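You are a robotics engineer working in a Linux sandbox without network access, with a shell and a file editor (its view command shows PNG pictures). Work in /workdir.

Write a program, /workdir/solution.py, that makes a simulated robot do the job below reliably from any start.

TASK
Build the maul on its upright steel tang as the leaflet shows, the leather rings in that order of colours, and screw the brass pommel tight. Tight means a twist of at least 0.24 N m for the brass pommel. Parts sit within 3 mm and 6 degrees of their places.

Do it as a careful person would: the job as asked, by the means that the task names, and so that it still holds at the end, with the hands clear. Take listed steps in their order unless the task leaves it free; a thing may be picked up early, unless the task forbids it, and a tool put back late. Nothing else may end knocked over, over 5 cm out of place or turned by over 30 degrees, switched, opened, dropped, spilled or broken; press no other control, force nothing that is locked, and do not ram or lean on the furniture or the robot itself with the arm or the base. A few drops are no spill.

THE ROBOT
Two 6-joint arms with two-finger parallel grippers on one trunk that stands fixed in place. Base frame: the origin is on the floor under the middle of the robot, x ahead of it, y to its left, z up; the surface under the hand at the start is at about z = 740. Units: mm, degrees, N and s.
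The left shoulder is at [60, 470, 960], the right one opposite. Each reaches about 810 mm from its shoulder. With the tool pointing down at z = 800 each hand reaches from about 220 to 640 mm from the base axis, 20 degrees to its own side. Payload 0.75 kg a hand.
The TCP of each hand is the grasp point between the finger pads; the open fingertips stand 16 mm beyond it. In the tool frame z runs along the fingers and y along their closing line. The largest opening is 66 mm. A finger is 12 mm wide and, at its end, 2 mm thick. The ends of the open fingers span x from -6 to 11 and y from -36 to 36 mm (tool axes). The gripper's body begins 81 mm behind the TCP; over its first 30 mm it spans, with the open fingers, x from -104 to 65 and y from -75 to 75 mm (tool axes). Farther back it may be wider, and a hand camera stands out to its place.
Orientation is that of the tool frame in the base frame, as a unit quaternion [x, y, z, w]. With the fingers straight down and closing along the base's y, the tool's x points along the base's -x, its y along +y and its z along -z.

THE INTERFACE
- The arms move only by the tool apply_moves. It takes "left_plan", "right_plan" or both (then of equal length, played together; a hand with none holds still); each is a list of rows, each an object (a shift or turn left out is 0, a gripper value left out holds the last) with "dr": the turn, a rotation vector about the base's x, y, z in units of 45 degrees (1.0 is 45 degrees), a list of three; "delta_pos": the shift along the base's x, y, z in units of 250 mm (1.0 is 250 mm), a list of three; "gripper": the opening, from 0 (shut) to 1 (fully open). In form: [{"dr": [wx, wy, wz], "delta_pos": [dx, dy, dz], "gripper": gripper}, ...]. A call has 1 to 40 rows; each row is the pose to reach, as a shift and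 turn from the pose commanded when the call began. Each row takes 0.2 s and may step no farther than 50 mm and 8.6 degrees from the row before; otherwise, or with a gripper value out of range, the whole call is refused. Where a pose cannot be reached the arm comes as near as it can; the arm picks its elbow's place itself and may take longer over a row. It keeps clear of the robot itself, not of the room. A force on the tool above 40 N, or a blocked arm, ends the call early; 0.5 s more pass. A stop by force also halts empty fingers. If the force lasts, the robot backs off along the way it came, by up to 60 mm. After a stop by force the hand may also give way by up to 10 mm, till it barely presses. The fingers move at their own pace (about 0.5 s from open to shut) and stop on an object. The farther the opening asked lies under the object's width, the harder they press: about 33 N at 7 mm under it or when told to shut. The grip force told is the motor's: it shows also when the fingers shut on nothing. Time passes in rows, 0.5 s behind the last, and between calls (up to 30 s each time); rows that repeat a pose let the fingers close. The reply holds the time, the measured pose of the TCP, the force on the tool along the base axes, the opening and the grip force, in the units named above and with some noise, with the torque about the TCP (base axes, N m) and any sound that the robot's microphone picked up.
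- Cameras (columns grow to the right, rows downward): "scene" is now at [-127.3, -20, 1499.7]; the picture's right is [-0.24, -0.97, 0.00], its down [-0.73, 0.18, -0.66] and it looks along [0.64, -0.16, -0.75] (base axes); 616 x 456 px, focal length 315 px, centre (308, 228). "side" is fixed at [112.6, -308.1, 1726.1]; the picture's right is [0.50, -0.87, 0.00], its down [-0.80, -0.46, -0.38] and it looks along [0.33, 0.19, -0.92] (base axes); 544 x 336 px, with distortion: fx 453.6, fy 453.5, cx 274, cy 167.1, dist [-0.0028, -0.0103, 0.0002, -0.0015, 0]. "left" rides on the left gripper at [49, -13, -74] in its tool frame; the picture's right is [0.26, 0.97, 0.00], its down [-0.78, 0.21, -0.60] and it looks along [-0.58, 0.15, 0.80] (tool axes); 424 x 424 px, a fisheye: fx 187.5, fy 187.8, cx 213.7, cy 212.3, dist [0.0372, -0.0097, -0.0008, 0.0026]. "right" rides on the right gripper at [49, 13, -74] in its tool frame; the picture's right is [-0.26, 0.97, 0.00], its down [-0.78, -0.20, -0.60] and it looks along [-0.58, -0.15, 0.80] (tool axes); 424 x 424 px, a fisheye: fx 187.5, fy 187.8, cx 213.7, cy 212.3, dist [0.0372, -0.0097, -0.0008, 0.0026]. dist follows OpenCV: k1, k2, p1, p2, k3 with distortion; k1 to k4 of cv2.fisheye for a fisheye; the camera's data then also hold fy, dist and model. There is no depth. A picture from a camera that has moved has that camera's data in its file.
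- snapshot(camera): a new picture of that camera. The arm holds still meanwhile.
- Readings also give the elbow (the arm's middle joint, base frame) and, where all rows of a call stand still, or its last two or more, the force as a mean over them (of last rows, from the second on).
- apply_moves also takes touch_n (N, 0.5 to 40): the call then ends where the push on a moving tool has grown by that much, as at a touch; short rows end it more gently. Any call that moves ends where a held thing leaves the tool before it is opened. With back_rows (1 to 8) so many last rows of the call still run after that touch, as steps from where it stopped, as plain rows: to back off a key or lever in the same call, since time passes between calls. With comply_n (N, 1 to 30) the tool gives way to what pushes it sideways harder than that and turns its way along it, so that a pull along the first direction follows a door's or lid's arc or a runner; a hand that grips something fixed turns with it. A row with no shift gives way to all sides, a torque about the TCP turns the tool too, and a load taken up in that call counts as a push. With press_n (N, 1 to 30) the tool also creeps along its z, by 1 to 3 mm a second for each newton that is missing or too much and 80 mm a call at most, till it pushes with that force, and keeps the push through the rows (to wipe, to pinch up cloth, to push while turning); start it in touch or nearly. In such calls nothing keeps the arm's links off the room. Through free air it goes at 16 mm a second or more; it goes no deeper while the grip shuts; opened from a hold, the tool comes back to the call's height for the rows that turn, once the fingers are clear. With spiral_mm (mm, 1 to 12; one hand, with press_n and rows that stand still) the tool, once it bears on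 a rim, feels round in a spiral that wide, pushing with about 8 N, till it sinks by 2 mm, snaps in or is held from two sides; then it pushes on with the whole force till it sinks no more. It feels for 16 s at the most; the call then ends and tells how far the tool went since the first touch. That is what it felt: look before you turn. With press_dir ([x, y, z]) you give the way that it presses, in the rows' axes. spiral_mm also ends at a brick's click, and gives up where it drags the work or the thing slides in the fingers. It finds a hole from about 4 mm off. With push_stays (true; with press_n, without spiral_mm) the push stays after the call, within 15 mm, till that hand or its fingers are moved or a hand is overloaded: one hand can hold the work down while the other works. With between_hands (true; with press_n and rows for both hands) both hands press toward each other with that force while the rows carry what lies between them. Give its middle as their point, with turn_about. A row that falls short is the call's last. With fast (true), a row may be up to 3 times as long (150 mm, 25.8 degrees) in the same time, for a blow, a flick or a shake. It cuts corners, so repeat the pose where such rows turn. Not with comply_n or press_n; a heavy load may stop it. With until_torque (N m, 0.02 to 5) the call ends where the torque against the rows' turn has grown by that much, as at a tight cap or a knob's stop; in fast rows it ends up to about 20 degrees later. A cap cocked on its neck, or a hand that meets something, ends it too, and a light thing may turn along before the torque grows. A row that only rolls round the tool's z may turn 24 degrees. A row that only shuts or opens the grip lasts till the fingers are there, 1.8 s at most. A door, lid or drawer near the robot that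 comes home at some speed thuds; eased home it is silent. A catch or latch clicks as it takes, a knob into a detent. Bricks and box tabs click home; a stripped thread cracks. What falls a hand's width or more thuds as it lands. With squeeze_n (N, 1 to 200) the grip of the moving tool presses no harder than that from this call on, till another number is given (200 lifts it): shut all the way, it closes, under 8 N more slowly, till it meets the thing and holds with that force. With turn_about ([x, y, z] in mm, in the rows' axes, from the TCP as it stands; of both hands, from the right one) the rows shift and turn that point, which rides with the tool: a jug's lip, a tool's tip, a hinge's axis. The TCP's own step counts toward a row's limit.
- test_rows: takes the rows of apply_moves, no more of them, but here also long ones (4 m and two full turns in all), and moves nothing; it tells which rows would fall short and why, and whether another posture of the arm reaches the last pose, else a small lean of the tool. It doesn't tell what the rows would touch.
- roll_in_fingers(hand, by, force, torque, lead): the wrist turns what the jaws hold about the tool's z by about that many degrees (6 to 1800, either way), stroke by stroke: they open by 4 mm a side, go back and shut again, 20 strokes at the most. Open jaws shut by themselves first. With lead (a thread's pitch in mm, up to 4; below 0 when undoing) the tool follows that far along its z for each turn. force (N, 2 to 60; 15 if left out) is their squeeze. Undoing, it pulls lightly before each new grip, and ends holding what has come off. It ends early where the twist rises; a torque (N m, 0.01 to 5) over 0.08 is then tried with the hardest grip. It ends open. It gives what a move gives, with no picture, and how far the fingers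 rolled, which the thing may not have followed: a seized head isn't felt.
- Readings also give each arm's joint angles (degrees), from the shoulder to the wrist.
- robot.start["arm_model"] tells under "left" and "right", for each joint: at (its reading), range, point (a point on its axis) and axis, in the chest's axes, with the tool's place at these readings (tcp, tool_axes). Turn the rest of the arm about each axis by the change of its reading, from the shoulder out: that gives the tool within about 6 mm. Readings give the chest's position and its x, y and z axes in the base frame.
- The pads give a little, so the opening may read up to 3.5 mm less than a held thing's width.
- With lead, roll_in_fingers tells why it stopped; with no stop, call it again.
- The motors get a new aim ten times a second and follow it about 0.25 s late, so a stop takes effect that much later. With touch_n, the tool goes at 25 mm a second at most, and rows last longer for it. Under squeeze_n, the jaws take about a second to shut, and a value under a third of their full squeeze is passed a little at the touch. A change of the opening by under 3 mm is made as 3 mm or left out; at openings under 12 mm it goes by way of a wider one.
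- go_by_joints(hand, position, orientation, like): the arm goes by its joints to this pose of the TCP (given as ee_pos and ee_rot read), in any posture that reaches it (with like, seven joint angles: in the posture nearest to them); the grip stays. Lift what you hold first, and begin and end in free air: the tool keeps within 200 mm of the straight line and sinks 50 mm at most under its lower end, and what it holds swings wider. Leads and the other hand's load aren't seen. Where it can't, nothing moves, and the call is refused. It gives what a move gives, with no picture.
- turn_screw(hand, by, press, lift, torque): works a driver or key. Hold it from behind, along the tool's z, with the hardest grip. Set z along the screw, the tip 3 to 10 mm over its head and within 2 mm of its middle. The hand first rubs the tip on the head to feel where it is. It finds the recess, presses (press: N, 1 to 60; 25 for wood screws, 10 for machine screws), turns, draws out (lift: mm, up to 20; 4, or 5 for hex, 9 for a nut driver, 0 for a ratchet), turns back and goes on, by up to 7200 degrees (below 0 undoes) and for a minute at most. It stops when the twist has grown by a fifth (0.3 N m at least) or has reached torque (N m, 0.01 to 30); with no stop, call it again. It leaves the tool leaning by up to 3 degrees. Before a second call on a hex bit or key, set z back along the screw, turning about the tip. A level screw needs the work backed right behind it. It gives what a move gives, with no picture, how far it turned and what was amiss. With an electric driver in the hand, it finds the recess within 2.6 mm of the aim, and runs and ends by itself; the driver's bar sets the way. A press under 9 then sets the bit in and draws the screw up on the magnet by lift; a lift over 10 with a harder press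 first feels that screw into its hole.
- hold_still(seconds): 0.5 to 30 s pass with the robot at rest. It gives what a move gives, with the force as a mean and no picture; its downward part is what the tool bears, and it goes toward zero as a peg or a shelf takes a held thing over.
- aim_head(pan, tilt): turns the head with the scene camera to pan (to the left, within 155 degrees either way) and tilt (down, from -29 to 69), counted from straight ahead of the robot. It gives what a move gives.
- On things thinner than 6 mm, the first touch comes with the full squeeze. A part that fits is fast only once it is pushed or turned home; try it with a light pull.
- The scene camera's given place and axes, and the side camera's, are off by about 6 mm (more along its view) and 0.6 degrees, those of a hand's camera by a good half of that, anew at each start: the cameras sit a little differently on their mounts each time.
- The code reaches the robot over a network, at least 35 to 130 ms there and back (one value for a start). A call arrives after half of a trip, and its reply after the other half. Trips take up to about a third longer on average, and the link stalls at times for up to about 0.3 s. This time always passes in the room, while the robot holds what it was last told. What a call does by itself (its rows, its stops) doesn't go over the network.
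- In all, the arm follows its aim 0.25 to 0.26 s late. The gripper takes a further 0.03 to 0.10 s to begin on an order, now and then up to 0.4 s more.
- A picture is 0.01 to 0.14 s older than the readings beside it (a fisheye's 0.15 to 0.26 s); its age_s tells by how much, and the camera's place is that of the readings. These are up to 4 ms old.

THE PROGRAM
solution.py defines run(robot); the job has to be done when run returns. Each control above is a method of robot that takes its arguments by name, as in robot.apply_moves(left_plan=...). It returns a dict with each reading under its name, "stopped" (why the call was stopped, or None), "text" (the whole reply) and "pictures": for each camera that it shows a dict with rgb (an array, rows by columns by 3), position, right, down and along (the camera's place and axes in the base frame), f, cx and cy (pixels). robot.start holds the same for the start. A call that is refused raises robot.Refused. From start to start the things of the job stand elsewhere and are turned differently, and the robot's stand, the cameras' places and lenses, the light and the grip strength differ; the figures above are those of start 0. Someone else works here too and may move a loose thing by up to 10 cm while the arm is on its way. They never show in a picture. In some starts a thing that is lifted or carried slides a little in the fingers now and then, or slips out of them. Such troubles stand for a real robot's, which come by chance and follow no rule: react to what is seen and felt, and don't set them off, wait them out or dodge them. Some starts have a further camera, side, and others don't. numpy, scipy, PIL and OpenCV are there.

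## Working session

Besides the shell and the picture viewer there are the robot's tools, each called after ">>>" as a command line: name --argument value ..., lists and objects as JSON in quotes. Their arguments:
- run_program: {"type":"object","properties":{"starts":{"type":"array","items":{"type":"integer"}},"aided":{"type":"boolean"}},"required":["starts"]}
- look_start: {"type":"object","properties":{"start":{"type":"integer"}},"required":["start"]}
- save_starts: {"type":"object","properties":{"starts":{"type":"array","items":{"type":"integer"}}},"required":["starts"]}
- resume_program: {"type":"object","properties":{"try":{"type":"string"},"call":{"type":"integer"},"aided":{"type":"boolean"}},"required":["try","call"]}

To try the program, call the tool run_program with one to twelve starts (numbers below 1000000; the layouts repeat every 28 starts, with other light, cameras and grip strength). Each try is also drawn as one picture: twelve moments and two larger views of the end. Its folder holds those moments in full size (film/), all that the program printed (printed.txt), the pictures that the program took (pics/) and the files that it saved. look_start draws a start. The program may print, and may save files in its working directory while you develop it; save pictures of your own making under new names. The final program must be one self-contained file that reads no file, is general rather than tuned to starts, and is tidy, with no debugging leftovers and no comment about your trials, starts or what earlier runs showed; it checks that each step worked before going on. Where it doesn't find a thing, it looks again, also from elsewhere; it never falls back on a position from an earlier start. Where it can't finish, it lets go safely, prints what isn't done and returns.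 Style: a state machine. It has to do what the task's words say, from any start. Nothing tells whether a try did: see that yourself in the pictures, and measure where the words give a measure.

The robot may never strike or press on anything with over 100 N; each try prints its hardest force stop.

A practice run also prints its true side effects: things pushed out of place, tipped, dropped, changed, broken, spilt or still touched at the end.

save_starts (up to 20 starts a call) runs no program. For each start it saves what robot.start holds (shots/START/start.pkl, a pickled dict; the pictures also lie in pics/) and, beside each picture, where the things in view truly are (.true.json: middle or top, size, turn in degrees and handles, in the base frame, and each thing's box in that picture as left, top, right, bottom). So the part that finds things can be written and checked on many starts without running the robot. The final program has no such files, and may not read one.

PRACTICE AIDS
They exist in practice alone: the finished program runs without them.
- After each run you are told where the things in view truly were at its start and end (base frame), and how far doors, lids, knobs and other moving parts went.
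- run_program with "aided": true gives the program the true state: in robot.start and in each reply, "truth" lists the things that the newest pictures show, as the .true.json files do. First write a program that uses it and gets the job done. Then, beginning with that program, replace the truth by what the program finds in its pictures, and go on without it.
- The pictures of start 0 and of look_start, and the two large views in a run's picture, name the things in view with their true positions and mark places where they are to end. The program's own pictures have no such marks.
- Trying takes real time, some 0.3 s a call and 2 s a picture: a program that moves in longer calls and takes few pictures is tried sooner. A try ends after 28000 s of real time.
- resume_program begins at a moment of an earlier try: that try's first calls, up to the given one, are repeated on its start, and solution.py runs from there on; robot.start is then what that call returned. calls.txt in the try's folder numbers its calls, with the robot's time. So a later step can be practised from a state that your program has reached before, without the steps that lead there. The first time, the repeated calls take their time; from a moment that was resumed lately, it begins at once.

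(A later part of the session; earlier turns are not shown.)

```bash
cd /workdir; ls; wc -l src/*; cat src/b_arm.py
```

```text
__pycache__
build.sh
cam0.py
fake.py
lib.py
lib0.py
logs.py
mont.py
pics
replay.py
runs
shots
solution.py
src
start0
v
vis0.py
   188 src/a_geom.py
   330 src/b_arm.py
   268 src/c_view.py
   365 src/d_parts.py
    89 src/dev.py
   258 src/e_bench.py
   417 src/f_job.py
     4 src/x0.py
    53 src/x1.py
   124 src/x2.py
    30 src/x3.py
    40 src/x4.py
  2166 total
# ---------------------------------------------------------------- kinematics

UPPER_ARM, FOREARM, HAND = np.array([60.0, 0.0, 300.0]), 300.0, 199.8
JOINT_LOW = np.array([-120.0, -95.0, 24.0, -165.0, 12.0, -165.0])
JOINT_HIGH = np.array([120.0, 68.0, 168.0, 165.0, 120.0, 165.0])
FULL_OPENING = 66.0


def forward(q):
    """The tool's pose from the shoulder."""
    waist = about(Z, q[..., 0])
    forearm = waist @ about(Y, q[..., 1] + q[..., 2])
    tool = forearm @ about(Z, q[..., 3]) @ about(Y, q[..., 4]) @ about(Z, q[..., 5])
    return pose_of(tool, elbow_of(q) + FOREARM * forearm[..., 2] + HAND * tool[..., 2])


def elbow_of(q):
    return about(Z, q[..., 0]) @ about(Y, q[..., 1]) @ UPPER_ARM


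def backward(pose):
    """Joint angles with the elbow up and the wrist bent down; out of reach, a straight arm."""
    wrist = pose[..., :3, 3] - HAND * pose[..., :3, 2]
    span, upper = length(wrist), length(UPPER_ARM)
    waist = np.degrees(np.arctan2(wrist[..., 1], wrist[..., 0]))
    lean = angle_between(wrist, Z)

    def corner(near, far):
        cosine = (near ** 2 + span ** 2 - far ** 2) / (2 * near * span)
        return np.degrees(np.arccos(np.clip(cosine, -1, 1)))

    shoulder = lean - corner(upper, FOREARM) - angle_between(UPPER_ARM, Z)
    forearm = lean + corner(FOREARM, upper)
    rest = about(Y, -forearm) @ about(Z, -waist) @ pose[..., :3, :3]
    return np.stack([waist, shoulder, forearm - shoulder,
                     np.degrees(np.arctan2(rest[..., 1, 2], rest[..., 0, 2])),
                     np.degrees(np.arccos(np.clip(rest[..., 2, 2], -1, 1))),
                     np.degrees(np.arctan2(rest[..., 2, 1], -rest[..., 2, 0]))], -1)


def joint_room(q):
    """How far the nearest joint is from the end of its usable range."""
    return np.minimum(q - JOINT_LOW, JOINT_HIGH - q).min(-1)


def weight_on_joints(q):
    """The share of its greatest gravity load that each joint bears."""
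    forearm = about(Y, q[..., 1] + q[..., 2])
    wrist = forearm @ about(Z, q[..., 3])
    hand = (wrist @ about(Y, q[..., 4]))[..., 2]
    upper = about(Y, q[..., 1]) @ unit(UPPER_ARM)
    moment = np.cross(Z, hand)
    none = 0 * hand[..., 0]
    return np.stack([none, (upper + 0.7 * forearm[..., 2] + 0.15 * hand)[..., 0] / 1.85,
                     (forearm[..., 2] + 0.25 * hand)[..., 0] / 1.25,
                     np.sum(moment * forearm[..., 2], -1), np.sum(moment * wrist[..., 1], -1),
                     none], -1)


def in_rows(path):
    """The postures of a path after its first, with more put in where it steps too far for one row."""
    moves = twist_to(forward(path[1:]), forward(path[:-1]))
    counts = np.maximum(length(moves[:, 3:]) / 46, length(moves[:, :3]) / 8.2).astype(int) + 1
    return np.vstack([np.linspace(a, b, count + 1)[1:] for a, b, count in zip(path, path[1:], counts)])


class ArmModel:
    """Where the hand truly is for given joint angles, learnt from what its camera sees.

    The unknowns are joint offsets, joint sag, a twist of the shoulder and a twist of the hand.
    """

    SPREAD = np.array([3.0, 3, 3, 4, 4, 4] + [1.0] * 6
                      + [0.7, 0.7, 1.2, 12, 12, 5] + [0.5, 0.5, 0.5, 1, 1, 1])
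    UNEXPLAINED = np.diag(np.square([0.2, 0.2, 0.2, 0.8, 0.8, 0.8]))

    def __init__(self, shoulder):
        self.shoulder = shoulder
        self.errors = np.zeros(len(self.SPREAD))
        self.covariance = np.diag(self.SPREAD ** 2)
        self.sightings = []

    def pose(self, q, errors=None):
        e = self.errors if errors is None else errors
        bent = q + e[..., :6] + e[..., 6:12] * weight_on_joints(q)
        return (twisted(self.shoulder, e[..., 12:18]) @ forward(bent)
                @ twisted(np.eye(4), e[..., 18:]))

    def joints(self, pose):
        e = self.errors
        bent = backward(inverse(twisted(self.shoulder, e[12:18])) @ pose
                        @ inverse(twisted(np.eye(4), e[18:])))
        q = bent - e[:6]
        for _ in range(2):
            q = bent - e[:6] - e[6:12] * weight_on_joints(q)
        return q

    def doubt(self, q):
        """Covariance of the twist between the modelled and the true pose."""
        pose = self.pose(q)
        _, jacobian = slopes(lambda e: twist_to(self.pose(q, e), pose), self.errors)
        return jacobian @ self.covariance @ jacobian.T + self.UNEXPLAINED

    def learn(self, q, pose, information):
        noise = np.linalg.inv(information + 1e-4 * np.eye(6)) + self.UNEXPLAINED
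        self.sightings.append((q, pose, np.linalg.inv(np.linalg.cholesky(noise))))
        qs, poses, whiteners = map(np.array, zip(*self.sightings))
        for _ in range(2):
            misfit, jacobian = slopes(
                lambda e: rotate(whiteners, twist_to(self.pose(qs, e[:, None]), poses)), self.errors)
            weight = np.repeat(1 / (1 + np.sum(misfit ** 2, 1) / 25), 6)
            jacobian = jacobian.reshape(-1, len(self.errors))
            self.covariance = np.linalg.inv(
                jacobian.T @ (weight[:, None] * jacobian) + np.diag(self.SPREAD ** -2))
            self.errors = self.errors - self.covariance @ (
                jacobian.T @ (weight * misfit.ravel()) + self.errors / self.SPREAD ** 2)


# ---------------------------------------------------------------- moving an arm

FINGER_BALLS = np.array([[3, 1, 11, 5.5], [3, 3, 2, 8], [3, 7, -12, 11], [3, 13, -30, 15],
                         [3, 24, -50, 21]], float)
BODY_BALLS = np.array([[0, -52, -88, 28], [0, -18, -88, 30], [0, 18, -88, 30], [0, 52, -88, 28],
                       [-48, 0, -96, 29], [-82, 0, -96, 28], [50, -10, -80, 21], [50, 10, -80, 21],
                       [0, 0, -125, 45], [0, 0, -165, 40], [0, 0, -200, 42]], float)
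FINGERS = 2 * len(FINGER_BALLS)


class Stiction:
    """How far ahead of its place each joint has to be aimed to move one way or the other."""

    DROOP = np.array([0, -1.1, -0.3, 0, -0.2, 0])
    SLACK = np.array([0.2, 0.3, 0.2, 0.13, 0.14, 0.13])
    SLACK_BY_LOAD = np.array([0, 0.6, 0.35, 0, 0.05, 0])

    def __init__(self):
        self.extra = np.zeros((6, 2))
        self.covariance = np.tile(np.diag([0.2, 0.06]) ** 2, (6, 1, 1))

    def forget(self):
        """After a stop it is unsure what the joints are aimed at."""
        self.covariance[:, 0, 0] += 0.5 ** 2

    def band(self, q):
        """The middle and the half width of the lead within which the joints stick."""
        load = weight_on_joints(q)
        slack = self.SLACK + self.SLACK_BY_LOAD * np.abs(load) + self.extra[:, 1]
        return self.DROOP * load + self.extra[:, 0], np.maximum(slack, 0.03)

    def learn(self, q, lead, side, moved):
        """Takes in the lead at which joints that were pushed to one side have come to rest."""
        drift = np.outer(np.minimum(np.abs(moved).max() / 20 + 0.15, 1) * self.SLACK, [1.0, 0.25])
        self.covariance += drift[:, None] ** 2 * np.eye(2)
        middle, slack = self.band(q)
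        surprise = lead - middle - side * slack
        for j in np.flatnonzero((np.abs(side) == 1) & ((moved * side > 0.04) | (surprise * side > 0))):
            row = np.array([1, side[j]])
            gain = self.covariance[j] @ row / (row @ self.covariance[j] @ row + 0.04 ** 2)
            self.extra[j] += gain * surprise[j]
            self.covariance[j] -= np.outer(gain, row @ self.covariance[j])


class Arm:
    """One arm. Its joints stick, so each is aimed ahead of its goal by the slack it has shown."""

    def __init__(self, robot, side):
        self.robot, self.side = robot, side
        self.mirror = np.array([-1, 1, 1, -1, 1, -1]) if side == "left" else np.ones(6)
        start = robot.start
        self.shoulder = np.add(start["chest position"], start["arm_model"][side]["point"][1])
        self.model = ArmModel(pose_of(np.eye(3), self.shoulder))
        self.correction = np.zeros(6)
        self.gripped = self.held = None
        self.rest = backward(pose_of(attitude(0, 10), [250, 0, 130])) - [10 * self.mirror[0], 0, 0, 0, 0, 0]
        self.read(start)
        self.aim = self.q.copy()
        self.stiction = Stiction()
        eye = View(start["pictures"][side]).pose
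        self.mount = inverse(shifted(self.reading, self.shoulder)) @ eye
        self.mount_known = False

    def read(self, reply):
        self.reading = pose_of(Rotation.from_quat(reply[self.side + "_ee_rot"]).as_matrix(),
                               reply[self.side + "_ee_pos"] - self.shoulder)
        self.q = backward(self.reading)
        self.opening = reply[self.side + "_width"]
        self.torque = np.array(reply[self.side + "_wrist_torque"])

    @property
    def pose(self):
        return twisted(self.model.pose(self.q), self.correction)

    @property
    def base(self):
        return self.model.shoulder[:3, 3]

    @property
    def bearing(self):
        """The yaw from the shoulder toward the tang."""
        return np.degrees(np.arctan2(-self.base[1], -self.base[0]))

    @property
    def load(self):
        """The held part in the board's frame."""
        return self.held.moved(self.pose)

    def joints(self, pose):
        return self.model.joints(twisted(pose, -self.correction))

    def place_camera(self, views):
        """Corrects the camera's place on the hand by the fingertips, which stand still in all pictures."""
        still = copy(views[0])
        still.rgb = np.median([view.rgb for view in views], 0).astype(np.float32)
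        mount = fit_mount(still, self.mount, self.opening)
        if mount is not None:
            change = self.mount @ inverse(mount)
            self.model.sightings = [(q, pose @ change, trust) for q, pose, trust in self.model.sightings]
            self.mount, self.mount_known = mount, True

    def balls(self, q, opening=None):
        """Centres and radii of balls that cover the fingers, the hand and the forearm.

        Without an opening, they are those of the hand as it is, with what it holds.
        """
        half = (self.opening if opening is None else opening) / 2
        finger = FINGER_BALLS + [0, half, 0, 0]
        balls = np.vstack([finger, finger * [1, -1, 1, 1], BODY_BALLS])
        if self.held and opening is None:
            kind = self.held.kind
            balls = np.vstack([balls, np.r_[self.held.centre, np.hypot(kind.radius, kind.height / 2)]])
        pose = self.model.pose(q)[..., None, :, :]
        wrist = carry(pose, -HAND * Z)
        elbow = carry(self.model.shoulder, elbow_of(q))[..., None, :]
        forearm = wrist + (elbow - wrist) * np.linspace(0.15, 1, 6)[:, None]
        return (np.concatenate([carry(pose, balls[:, :3]), forearm], -2),
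                np.r_[balls[:, 3], np.full(6, 40.0)])

    def send(self, aims, opening=None, **options):
        """Plays joint aims, one to a row; False if a stop that the options ask for ended them early."""
        aims = in_rows(np.vstack([self.aim, aims]))
        for first in range(0, len(aims), 40):
            chunk = aims[first:first + 40]
            rows = [{"dr": (twist[:3] / 45).tolist(), "delta_pos": (twist[3:] / 250).tolist()}
                    for twist in twist_to(forward(chunk), forward(self.aim))]
            if opening is not None:
                rows[0]["gripper"] = min(opening / FULL_OPENING, 1.0)
            reply = self.robot.apply_moves(**{self.side + "_plan": rows}, **options)
            self.read(reply)
            self.aim = chunk[-1].copy()
            if reply["stopped"]:
                self.aim = self.q.copy()
                self.stiction.forget()
                if not options:
                    raise Trouble("the %s arm was stopped: %s" % (self.side, reply["stopped"]))
                return False
        return True

    def jump(self, q):
        """Goes by the joints, which also makes sure of the posture and of what the arm is aimed at."""
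        pose = shifted(forward(q), self.shoulder)
        self.read(self.robot.go_by_joints(
            hand=self.side, position=pose[:3, 3].tolist(),
            orientation=Rotation.from_matrix(pose[:3, :3]).as_quat().tolist(),
            like=np.insert(q * self.mirror, 2, 0).tolist()))
        self.aim = q.copy()

    def follow(self, path, step=30.0, free=True, **options):
        """Takes the joints along a path, the tool going about step mm a row; free: it touches nothing."""
        path = np.vstack([self.q, path])
        moves = twist_to(forward(path[1:]), forward(path[:-1]))
        cost = np.maximum.reduce([length(moves[:, 3:]), 5.5 * length(moves[:, :3]),
                                  3 * np.abs(np.diff(path, axis=0)).max(1)])
        along = np.r_[0, np.cumsum(cost + 1e-6)]
        phase = np.linspace(0, 1, int(np.ceil(1.3 * along[-1] / step)) + 1)
        at = along[-1] * (phase - 0.3 * np.sin(2 * np.pi * phase) / (2 * np.pi))
        path = np.stack([np.interp(at, along, joint) for joint in path.T], 1)
        middle, slack = self.stiction.band(path)
        side = np.clip((self.aim - self.q - middle[0]) / slack[0], -1, 1)
        aims = []
        for k, move in enumerate(np.diff(path, axis=0), 1):
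            side = np.clip(side + move / 0.025, -1, 1)
            aims.append(path[k] + middle[k] + side * slack[k])
        done = self.send(np.array(aims + aims[-1:]), **options)
        self.check_hold()
        if done and free:
            self.stiction.learn(self.q, self.aim - self.q, side, self.q - path[0])
        return done

    def line_to(self, goal):
        twist = twist_to(goal, self.pose)
        count = int(max(length(twist[3:]) / 8, length(twist[:3]) / 2)) + 1
        return self.joints(twisted(self.pose, np.outer(np.arange(1, count + 1) / count, twist)))

    def glide(self, goal, step=12.0, **options):
        """Moves the tool in a straight line."""
        path = self.line_to(goal)
        if joint_room(path).min() < -5 or np.abs(np.diff(path, axis=0, prepend=[self.q])).max() > 30:
            raise Trouble("the %s arm cannot go there in a line" % self.side)
        return self.follow(path, step, **options)

    def settle(self, goal, level, height, tries):
        """Corrects until the tool is that near the goal, sideways and in height."""
        for _ in range(tries):
            twist = twist_to(goal, self.pose)
            if length(twist[3:5]) < level and abs(twist[5]) < height and length(twist[:3]) < 1.5:
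                break
            self.glide(goal)

    def withdraw(self):
        """Draws the fingers back along themselves or, failing that, upward."""
        for way in (-60 * self.pose[:3, 2], 60 * Z, 30 * Z):
            if joint_room(self.line_to(shifted(self.pose, way))).min() > -5:
                self.glide(shifted(self.pose, way), 18, free=False)
                break

    def grip(self, opening):
        self.send(np.tile(self.aim, (3, 1)), opening)

    def release(self, opening):
        self.held = None
        self.grip(opening)

    def holds(self):
        return -5.5 < self.opening - 2 * self.held.kind.radius < 3

    def check_hold(self):
        if self.held and not self.holds():
            raise Trouble("the %s is not in the fingers" % self.held.kind.name)
```

```bash
cd /workdir; cat src/f_job.py
```

```text
# ---------------------------------------------------------------- the job

# Places of the left hand's TCP for looking, with yaw and tilt; the right hand's are mirrored.
LOOKOUTS = [(-160, 200, 1030, -20, 5), (-120, 120, 1060, -50, 15), (-100, 260, 980, -60, 10),
            (-200, 260, 920, 0, 10), (-200, 120, 930, -35, 40), (-120, 80, 1020, -30, 50),
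            (10, 130, 1010, -25, 55)]
MORE_LOOKOUTS = [(-150, 20, 950, -50, 25), (20, 180, 930, -30, 25), (30, 340, 920, -10, 20),
                 (-120, 440, 930, 0, 0), (90, 480, 950, 0, 20)]
HEAD_AIMS = [(0, 45), (-15, 50), (15, 50), (0, 35), (0, 60)]
# Where a part is tried on the tang's tip, ahead of and beside where the pictures put it.
PROBES = [(0, 0), (0, 0), (-2.5, 0), (2.5, 0), (0, 2.5), (0, -2.5), (-5, 0), (5, 0), (-3, -3), (3, 3)]
# The thread's pitch, how far the pommel drops over the tang's tip, and its place when it is home.
PITCH, POMMEL_SINK, POMMEL_HOME = 1.25, 5.7, 951.0
# Twists on the pommel, beyond the drag of the arm's own joints: it begins to bind, and it is tight.
BINDING, TIGHT = 0.14, 0.24
SHORT_STROKE, LAST_STRETCH = 12.0, 0.85
MOST_MISHAPS, MOST_GRASPS = 16, 60


class Job:
    """The state machine: each state is a method that returns the next one."""

    def __init__(self, robot):
        self.robot, self.bench = robot, Bench(robot)
        self.scene, self.views, self.steps = None, [], []
        self.arm, self.grasp, self.lost_at = None, None, np.zeros(3)
        self.strokes, self.drags, self.twists = None, [], []
        self.mishaps, self.grasps, self.tight = 0, 0, False

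    @property
    def wanted(self):
        return self.steps[len(self.bench.stack)]

    def run(self):
        state = self.make_room
        while state:
            try:
                state = state()
            except (Trouble, self.robot.Refused) as trouble:
                print("%s: %s" % (state.__name__, trouble))
                self.mishaps += 1
                if state == self.finish:
                    break
                state = self.recover if self.mishaps < MOST_MISHAPS else self.finish
        left = [kind.name for kind in self.steps[len(self.bench.stack):]] if self.steps else ["all parts"]
        if self.tight:
            print("Done: the maul is built and its pommel is tight.")
        else:
            print("Not done: %s." % ("putting on " + ", ".join(left) if left else "tightening the pommel"))

    # ---- getting to know the workplace

    def make_room(self):
        for arm in self.bench.arms:
            arm.glide(shifted(arm.pose, max(1080 - arm.pose[2, 3], 5) * Z), 30, free=False)
            arm.follow(np.linspace(arm.q, arm.rest, 20), free=False)
            arm.jump(arm.rest)
        return self.locate

    def locate(self):
        """Finds the board and the leaflet with the head's camera."""
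        for pan, tilt in HEAD_AIMS:
            self.robot.aim_head(pan=pan, tilt=tilt)
            view = self.bench.snapshot("scene")
            board = find_board(view)
            if board is None:
                continue
            register(view, inverse(board) @ view.pose, np.eye(4), np.diag([1.0, 1, 1, 400, 400, 400]))
            self.bench.card = find_card(view)
            if self.bench.card is not None:
                self.scene = view
                for arm in self.bench.arms:
                    arm.model.shoulder = inverse(board) @ arm.model.shoulder
                return self.calibrate
        raise Trouble("the board and the leaflet do not show")

    def look_from(self, arm, lookout):
        """A picture from a lookout, drawn in toward the shoulder as far as need be; None if out of reach."""
        x, y, z, yaw, tilt = lookout
        side = -arm.mirror[0]
        pose = pose_of(attitude(side * yaw, tilt), [x, side * y, z])
        for inward in np.arange(0, 150, 10):
            nearer = shifted(pose, inward * unit((arm.base - pose[:3, 3]) * [1, 1, 0]))
            q = arm.joints(nearer)
            if q[2] > 35 and joint_room(q) > 0 and self.bench.clearance(arm.balls(q), [TANG]).min() > 30:
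                return self.visit(arm, nearer)
        return None

    def visit(self, arm, pose):
        self.arm = arm
        self.bench.travel(arm, pose)
        return self.bench.look(arm)

    def calibrate(self):
        """Learns where each hand and its camera truly are, and sees the parts on the way."""
        for arm in self.bench.arms:
            views = []
            for lookout in LOOKOUTS:
                views += filter(None, [self.look_from(arm, lookout)])
                if len(views) >= 3 and not arm.mount_known:
                    arm.place_camera(views)
            self.views += views
        self.bench.review(self.views)
        return self.read_leaflet

    def read_leaflet(self):
        further = [(arm, (x, y, 990, yaw, 65)) for x, y, yaw in ((60, 140, -10), (40, 90, -40))
                   for arm in self.bench.arms]
        while True:
            rings = [read_ring([self.scene] + self.views, self.bench.card, step) for step in RING_STEPS]
            if all(rings):
                self.steps = [HEAD, COLLAR, *rings, POMMEL]
                print("The leaflet's rings:", ", ".join(ring.colour for ring in rings))
                return self.choose
            if not further:
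                raise Trouble("the leaflet cannot be read")
            self.views += filter(None, [self.look_from(*further.pop(0))])

    def sweep(self):
        """Pictures of the table: from near where a part was last lost, from all over, then of likely spots."""
        bench, views = self.bench, []
        for arm in sorted(bench.arms, key=lambda one: length(one.base - self.lost_at)):
            lost_at = self.lost_at[:2] * [1, -arm.mirror[0]]
            for lookout in sorted(LOOKOUTS[:5] + MORE_LOOKOUTS, key=lambda place: length(place[:2] - lost_at)):
                views += filter(None, [self.look_from(arm, lookout)])
                yield views[-2:]
        spots = (spot_head if self.wanted is HEAD else spot_small_parts)(views, bench.fixed + bench.loose)
        for _, spot, _ in sorted((found for found in spots if found[2] is self.wanted),
                                 key=lambda found: -found[0])[:3]:
            for arm, pose in plan_vantages(bench, spot + (MAT_Z + self.wanted.height) * Z, (10, 30, 50)):
                views.append(self.visit(arm, pose))
                yield views[-2:]

    def search(self):
        """Looks over the table until the wanted part shows."""
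        bench, known = self.bench, list(self.bench.loose)
        for views in self.sweep():
            bench.review(views)
            if any(part.kind is self.wanted and not part.among(known) for part in bench.loose):
                return self.choose
        if any(part.kind is self.wanted for part in bench.loose):
            return self.choose
        raise Trouble("the %s is nowhere to be seen" % self.wanted.name)

    # ---- putting a part on

    def choose(self):
        bench = self.bench
        if len(bench.stack) == len(self.steps):
            return self.reach_pommel
        parts = [part for part in bench.loose if part.kind is self.wanted]
        grasps = list(filter(None, (plan_grasp(bench, arm, part) for part in parts for arm in bench.arms)))
        self.grasps += 1
        if self.grasps > MOST_GRASPS:
            return self.finish
        if not grasps:
            bench.loose = [part for part in bench.loose if part not in parts]
            return self.search
        self.grasp = max(grasps, key=lambda grasp: grasp.merit + 60 * min(grasp.part.support, 0.75))
        self.arm = self.grasp.arm
        return self.approach

    def approach(self):
        """Goes over the chosen part and plans the grasp anew from what shows there."""
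        bench, arm, grasp = self.bench, self.arm, self.grasp
        arm.grip(opening_for(self.wanted))
        for _ in range(3):
            bench.travel(arm, raised(grasp.pose, HOVER))
            bench.review([bench.look(arm)])
            self.lost_at = grasp.part.centre
            part = grasp.part.among(bench.loose, 25)
            grasp = part and plan_grasp(bench, arm, part, arm.pose)
            if not grasp:
                return self.choose
            change = twist_to(raised(grasp.pose, HOVER), arm.pose)
            if length(change[:3]) < 12 and length(change[3:]) < 12:
                self.grasp = grasp
                return self.pick
        raise Trouble("the %s does not keep its place" % self.wanted.name)

    def pick(self):
        bench, arm, grasp, kind = self.bench, self.arm, self.grasp, self.wanted
        arm.glide(raised(grasp.pose, 14))
        view = bench.look(arm)
        part = fit_part([view], grasp.part, np.diag(np.square([0.1, 0.1, 0.1, 1.5, 1.5, 0.2])), (4, 2, 1.5))
        bench.loose.remove(grasp.part)
        if part.support < 0.25:
            raise Trouble("the %s is not where it was" % kind.name)
        pose = shifted(grasp.pose, part.centre - grasp.part.centre)
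        arm.glide(raised(pose, 5), 6)
        arm.settle(pose, 1.2, 0.8, 4)
        arm.grip(0)
        held = part.moved(inverse(arm.pose))
        upward = 1 if held.axis @ in_hand(kind, 40).axis > 0 or kind is POMMEL else -1
        arm.gripped = arm.held = Part(kind, held.centre * [1, 0, 1], upward * unit(held.axis * [1, 0, 1]))
        arm.check_hold()
        arm.glide(raised(pose, HOVER))
        return self.thread if grasp.direct else self.lay_down

    def lay_down(self):
        """Lays the held part flat on the mat, where it can be taken so as to go on the tang."""
        bench, arm, kind = self.bench, self.arm, self.arm.held.kind
        bench.look_at_load(arm)
        pose = plan_laying(bench, arm)
        bench.travel(arm, raised(pose, HOVER))
        bench.review([bench.look_at_load(arm)])
        part = arm.held.moved(pose)
        if any(other.distance(part.centre) < kind.radius + 8 for other in bench.loose):
            raise Trouble("the spot for the %s is taken" % kind.name)
        pose = shifted(pose, (MAT_Z - part.surface()[:, 2].min()) * Z)
        arm.glide(shifted(pose, 6 * Z))
        arm.glide(shifted(pose, -1 * Z), 4, free=False)
        bench.loose.append(Part(kind, arm.load.centre * [1, 1, 0] + (MAT_Z + kind.height / 2) * Z, Z))
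        arm.release(opening_for(kind))
        arm.glide(raised(pose, HOVER), free=False)
        bench.review([bench.look(arm)])
        return self.choose

    def over_tang(self, bottom, yaw, offset=(0, 0)):
        held = self.arm.held
        return upright(held, about(Z, yaw) @ np.r_[offset, bottom + held.kind.height / 2], yaw)

    def thread(self):
        """Brings the held part over the tang and tries until the tip is in its hole."""
        bench, arm, kind = self.bench, self.arm, self.wanted
        plan = plan_threading(bench, arm, arm.held)
        if plan:
            bench.travel(arm, self.over_tang(TANG_TOP + TANG_HOVER, plan[0]))
        enough = POMMEL_SINK / 2 if kind is POMMEL else 5
        for probe in PROBES:
            for height in (14, 9):
                if plan:
                    arm.glide(self.over_tang(TANG_TOP + height, plan[0], probe))
                    bench.look_at_load(arm)
                    plan = plan_threading(bench, arm, arm.held) and plan
            if not plan:
                return self.lay_down
            arm.settle(self.over_tang(TANG_TOP + 4, plan[0], probe), 0.7, 2.0, 5)
            for sink in (4, 9, 14):
                arm.glide(self.over_tang(TANG_TOP - sink, plan[0], probe), 3, free=False)
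                depth = TANG_TOP - arm.load.bottom
                if sink > 4 and depth > enough:
                    return self.lower
                if sink > 4 and depth < 2:
                    break
        arm.glide(self.over_tang(TANG_TOP + TANG_HOVER, plan[0]))
        print("The %s does not go on the tang from this grasp." % kind.name)
        self.mishaps += 1
        return self.lay_down

    def lower(self):
        """Guides the part down the tang to its seat and lets go."""
        arm, kind, seat = self.arm, self.wanted, self.bench.seat
        if kind is not POMMEL:
            yaw = yaw_of(arm.pose)
            if arm.load.bottom > seat + 20:
                arm.glide(self.over_tang(seat + 12, yaw), 10, free=False)
            for sink in (1, 6, 12):
                if arm.load.bottom > seat + 1.5:
                    arm.glide(self.over_tang(seat - sink, yaw), 4, free=False)
        arm.release(opening_for(kind) + 2)
        arm.withdraw()
        return self.inspect

    def inspect(self):
        """Makes sure that the part sits on the stack."""
        bench, kind = self.bench, self.wanted
        bottom = TANG_TOP - POMMEL_SINK if kind is POMMEL else bench.seat
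        part = Part(kind, (bottom + kind.height / 2) * Z, Z)
        for view in chain([bench.look(self.arm)], self.side_views(part)):
            seen = fit_stacked(view, part)
            if seen.support > 0.35 and length(seen.centre - part.centre) < 4:
                bench.stack.append(part)
                return self.choose
        print("The %s is not on the tang." % kind.name)
        self.mishaps += 1
        return self.search

    def side_views(self, part):
        for arm, pose in plan_vantages(self.bench, part.centre, (45, 55)):
            yield self.visit(arm, pose)

    # ---- screwing the pommel

    @property
    def pommel(self):
        """The pommel on the tang; its height is reckoned from how far it has been turned."""
        return self.bench.stack[-1]

    def round_pommel(self, yaws, lower=0.0):
        return upright(self.strokes.held, (max(self.pommel.centre[2], POMMEL_HOME) - lower) * Z, yaws)

    def swing(self, yaw, lower=0.0, **options):
        """Takes the hand round the tang to a yaw."""
        start = yaw_of(self.arm.pose, self.strokes.middle)
        yaws = np.linspace(start, yaw, int(abs(yaw - start) / 3) + 2)[1:]
        return self.arm.follow(self.arm.joints(self.round_pommel(yaws, lower)), **options)

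    def seize(self):
        """Grips the pommel where a stroke begins."""
        arm, first = self.arm, self.strokes.first
        self.swing(first, step=44)
        arm.settle(self.round_pommel(first), 1.2, 1.2, 3)
        arm.grip(0)
        if abs(arm.opening - 2 * POMMEL.radius) > 5:
            raise Trouble("the fingers do not close on the pommel")

    def stroke(self, angle, **options):
        """Turns the gripped pommel clockwise, pressing lightly; False if a stop ended that."""
        start = yaw_of(self.arm.pose, self.strokes.middle)
        whole = self.swing(start - angle, 1.5, free=False, **options)
        self.pommel.centre -= PITCH * (start - yaw_of(self.arm.pose, self.strokes.middle)) / 360 * Z
        return whole

    def reach_pommel(self):
        """Puts the open fingers round the pommel and looks from both ends of a stroke."""
        bench = self.bench
        self.strokes = plan_strokes(bench, self.pommel.centre)
        arm, pose = self.strokes.arm, self.round_pommel(self.strokes.middle)
        arm.grip(opening_for(POMMEL))
        self.visit(arm, shifted(pose, -50 * pose[:3, 2]))
        arm.glide(pose)
        for yaw in (self.strokes.last, self.strokes.first):
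            self.swing(yaw, step=44)
            bench.look(arm)
        return self.run_down

    def run_down(self):
        """One long stroke, while the pommel is well above its seat."""
        to_go = 360 * (self.pommel.centre[2] - POMMEL_HOME - LAST_STRETCH) / PITCH
        if to_go < 3 * SHORT_STROKE:
            return self.tighten
        self.seize()
        whole = self.stroke(min(to_go, self.strokes.first - self.strokes.last), step=36, until_torque=TIGHT)
        if whole:
            self.drags.append(self.arm.torque[2])
        self.arm.grip(opening_for(POMMEL))
        return self.run_down if whole else self.tighten

    def tighten(self):
        """A few short strokes, with the twist read after each.

        They are short because fingers that slip round a tight pommel lever the tang out of its socket.
        """
        self.seize()
        for _ in range(3):
            self.stroke(SHORT_STROKE, step=16)
            self.twists.append(self.arm.torque[2] - np.median(self.drags or [0.1]))
            binding = max(self.twists[-3:]) > BINDING
            if binding:
                break
        self.arm.grip(opening_for(POMMEL))
        if self.firm or np.sum(np.array(self.twists) > BINDING) > 12 or self.pommel.centre[2] < POMMEL_HOME - 2.5:
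            self.arm.withdraw()
            return self.check_pommel
        return self.tighten if binding else self.run_down

    @property
    def firm(self):
        return np.sum(np.array(self.twists) > TIGHT) >= 3

    def check_pommel(self):
        """Makes sure that the pommel is down on the rings."""
        for view in self.side_views(self.pommel):
            seen = fit_stacked(view, Part(POMMEL, (POMMEL_HOME + 2) * Z, Z))
            if seen.support > 0.35 and seen.centre[2] > POMMEL_HOME + 2.5:
                self.pommel.centre, self.twists = (seen.centre[2] - 1) * Z, []
                raise Trouble("the pommel is still above its seat")
            if seen.support > 0.35:
                self.tight = self.firm
                break
        return self.finish

    # ---- trouble and the end

    def recover(self):
        """Gets the hand clear after a step has failed, and picks the job up again."""
        arm = self.arm
        if not self.scene:
            return self.locate
        if not self.steps:
            return self.read_leaflet if self.views else self.calibrate
        if arm is None:
            return self.choose
        if arm.held:
            load = arm.load
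            at_tang = length(load.centre[:2]) < 15
            if arm.holds():
                if at_tang and load.bottom < TANG_TOP - 5:
                    return self.lower
                arm.glide(shifted(arm.pose, 20 * Z), free=False)
                return self.lay_down
            self.lost_at = load.centre
            arm.release(opening_for(load.kind))
            arm.withdraw()
            return self.inspect if at_tang else self.search
        arm.grip(max(arm.opening, opening_for(POMMEL)))
        arm.withdraw()
        self.bench.review([self.bench.look(arm)])
        return self.choose

    def finish(self):
        """Sets down anything that is still held and parks both arms."""
        arm = self.arm
        if arm and arm.held:
            if arm.holds() and arm.load.bottom > MAT_Z + 5:
                arm.glide(shifted(arm.pose, (MAT_Z - arm.load.bottom) * Z), free=False, touch_n=12)
            arm.release(FULL_OPENING)
            arm.withdraw()
        if self.scene:
            for arm in self.bench.arms:
                self.bench.park(arm)
        return None


def run(robot):
    Job(robot).run()
```

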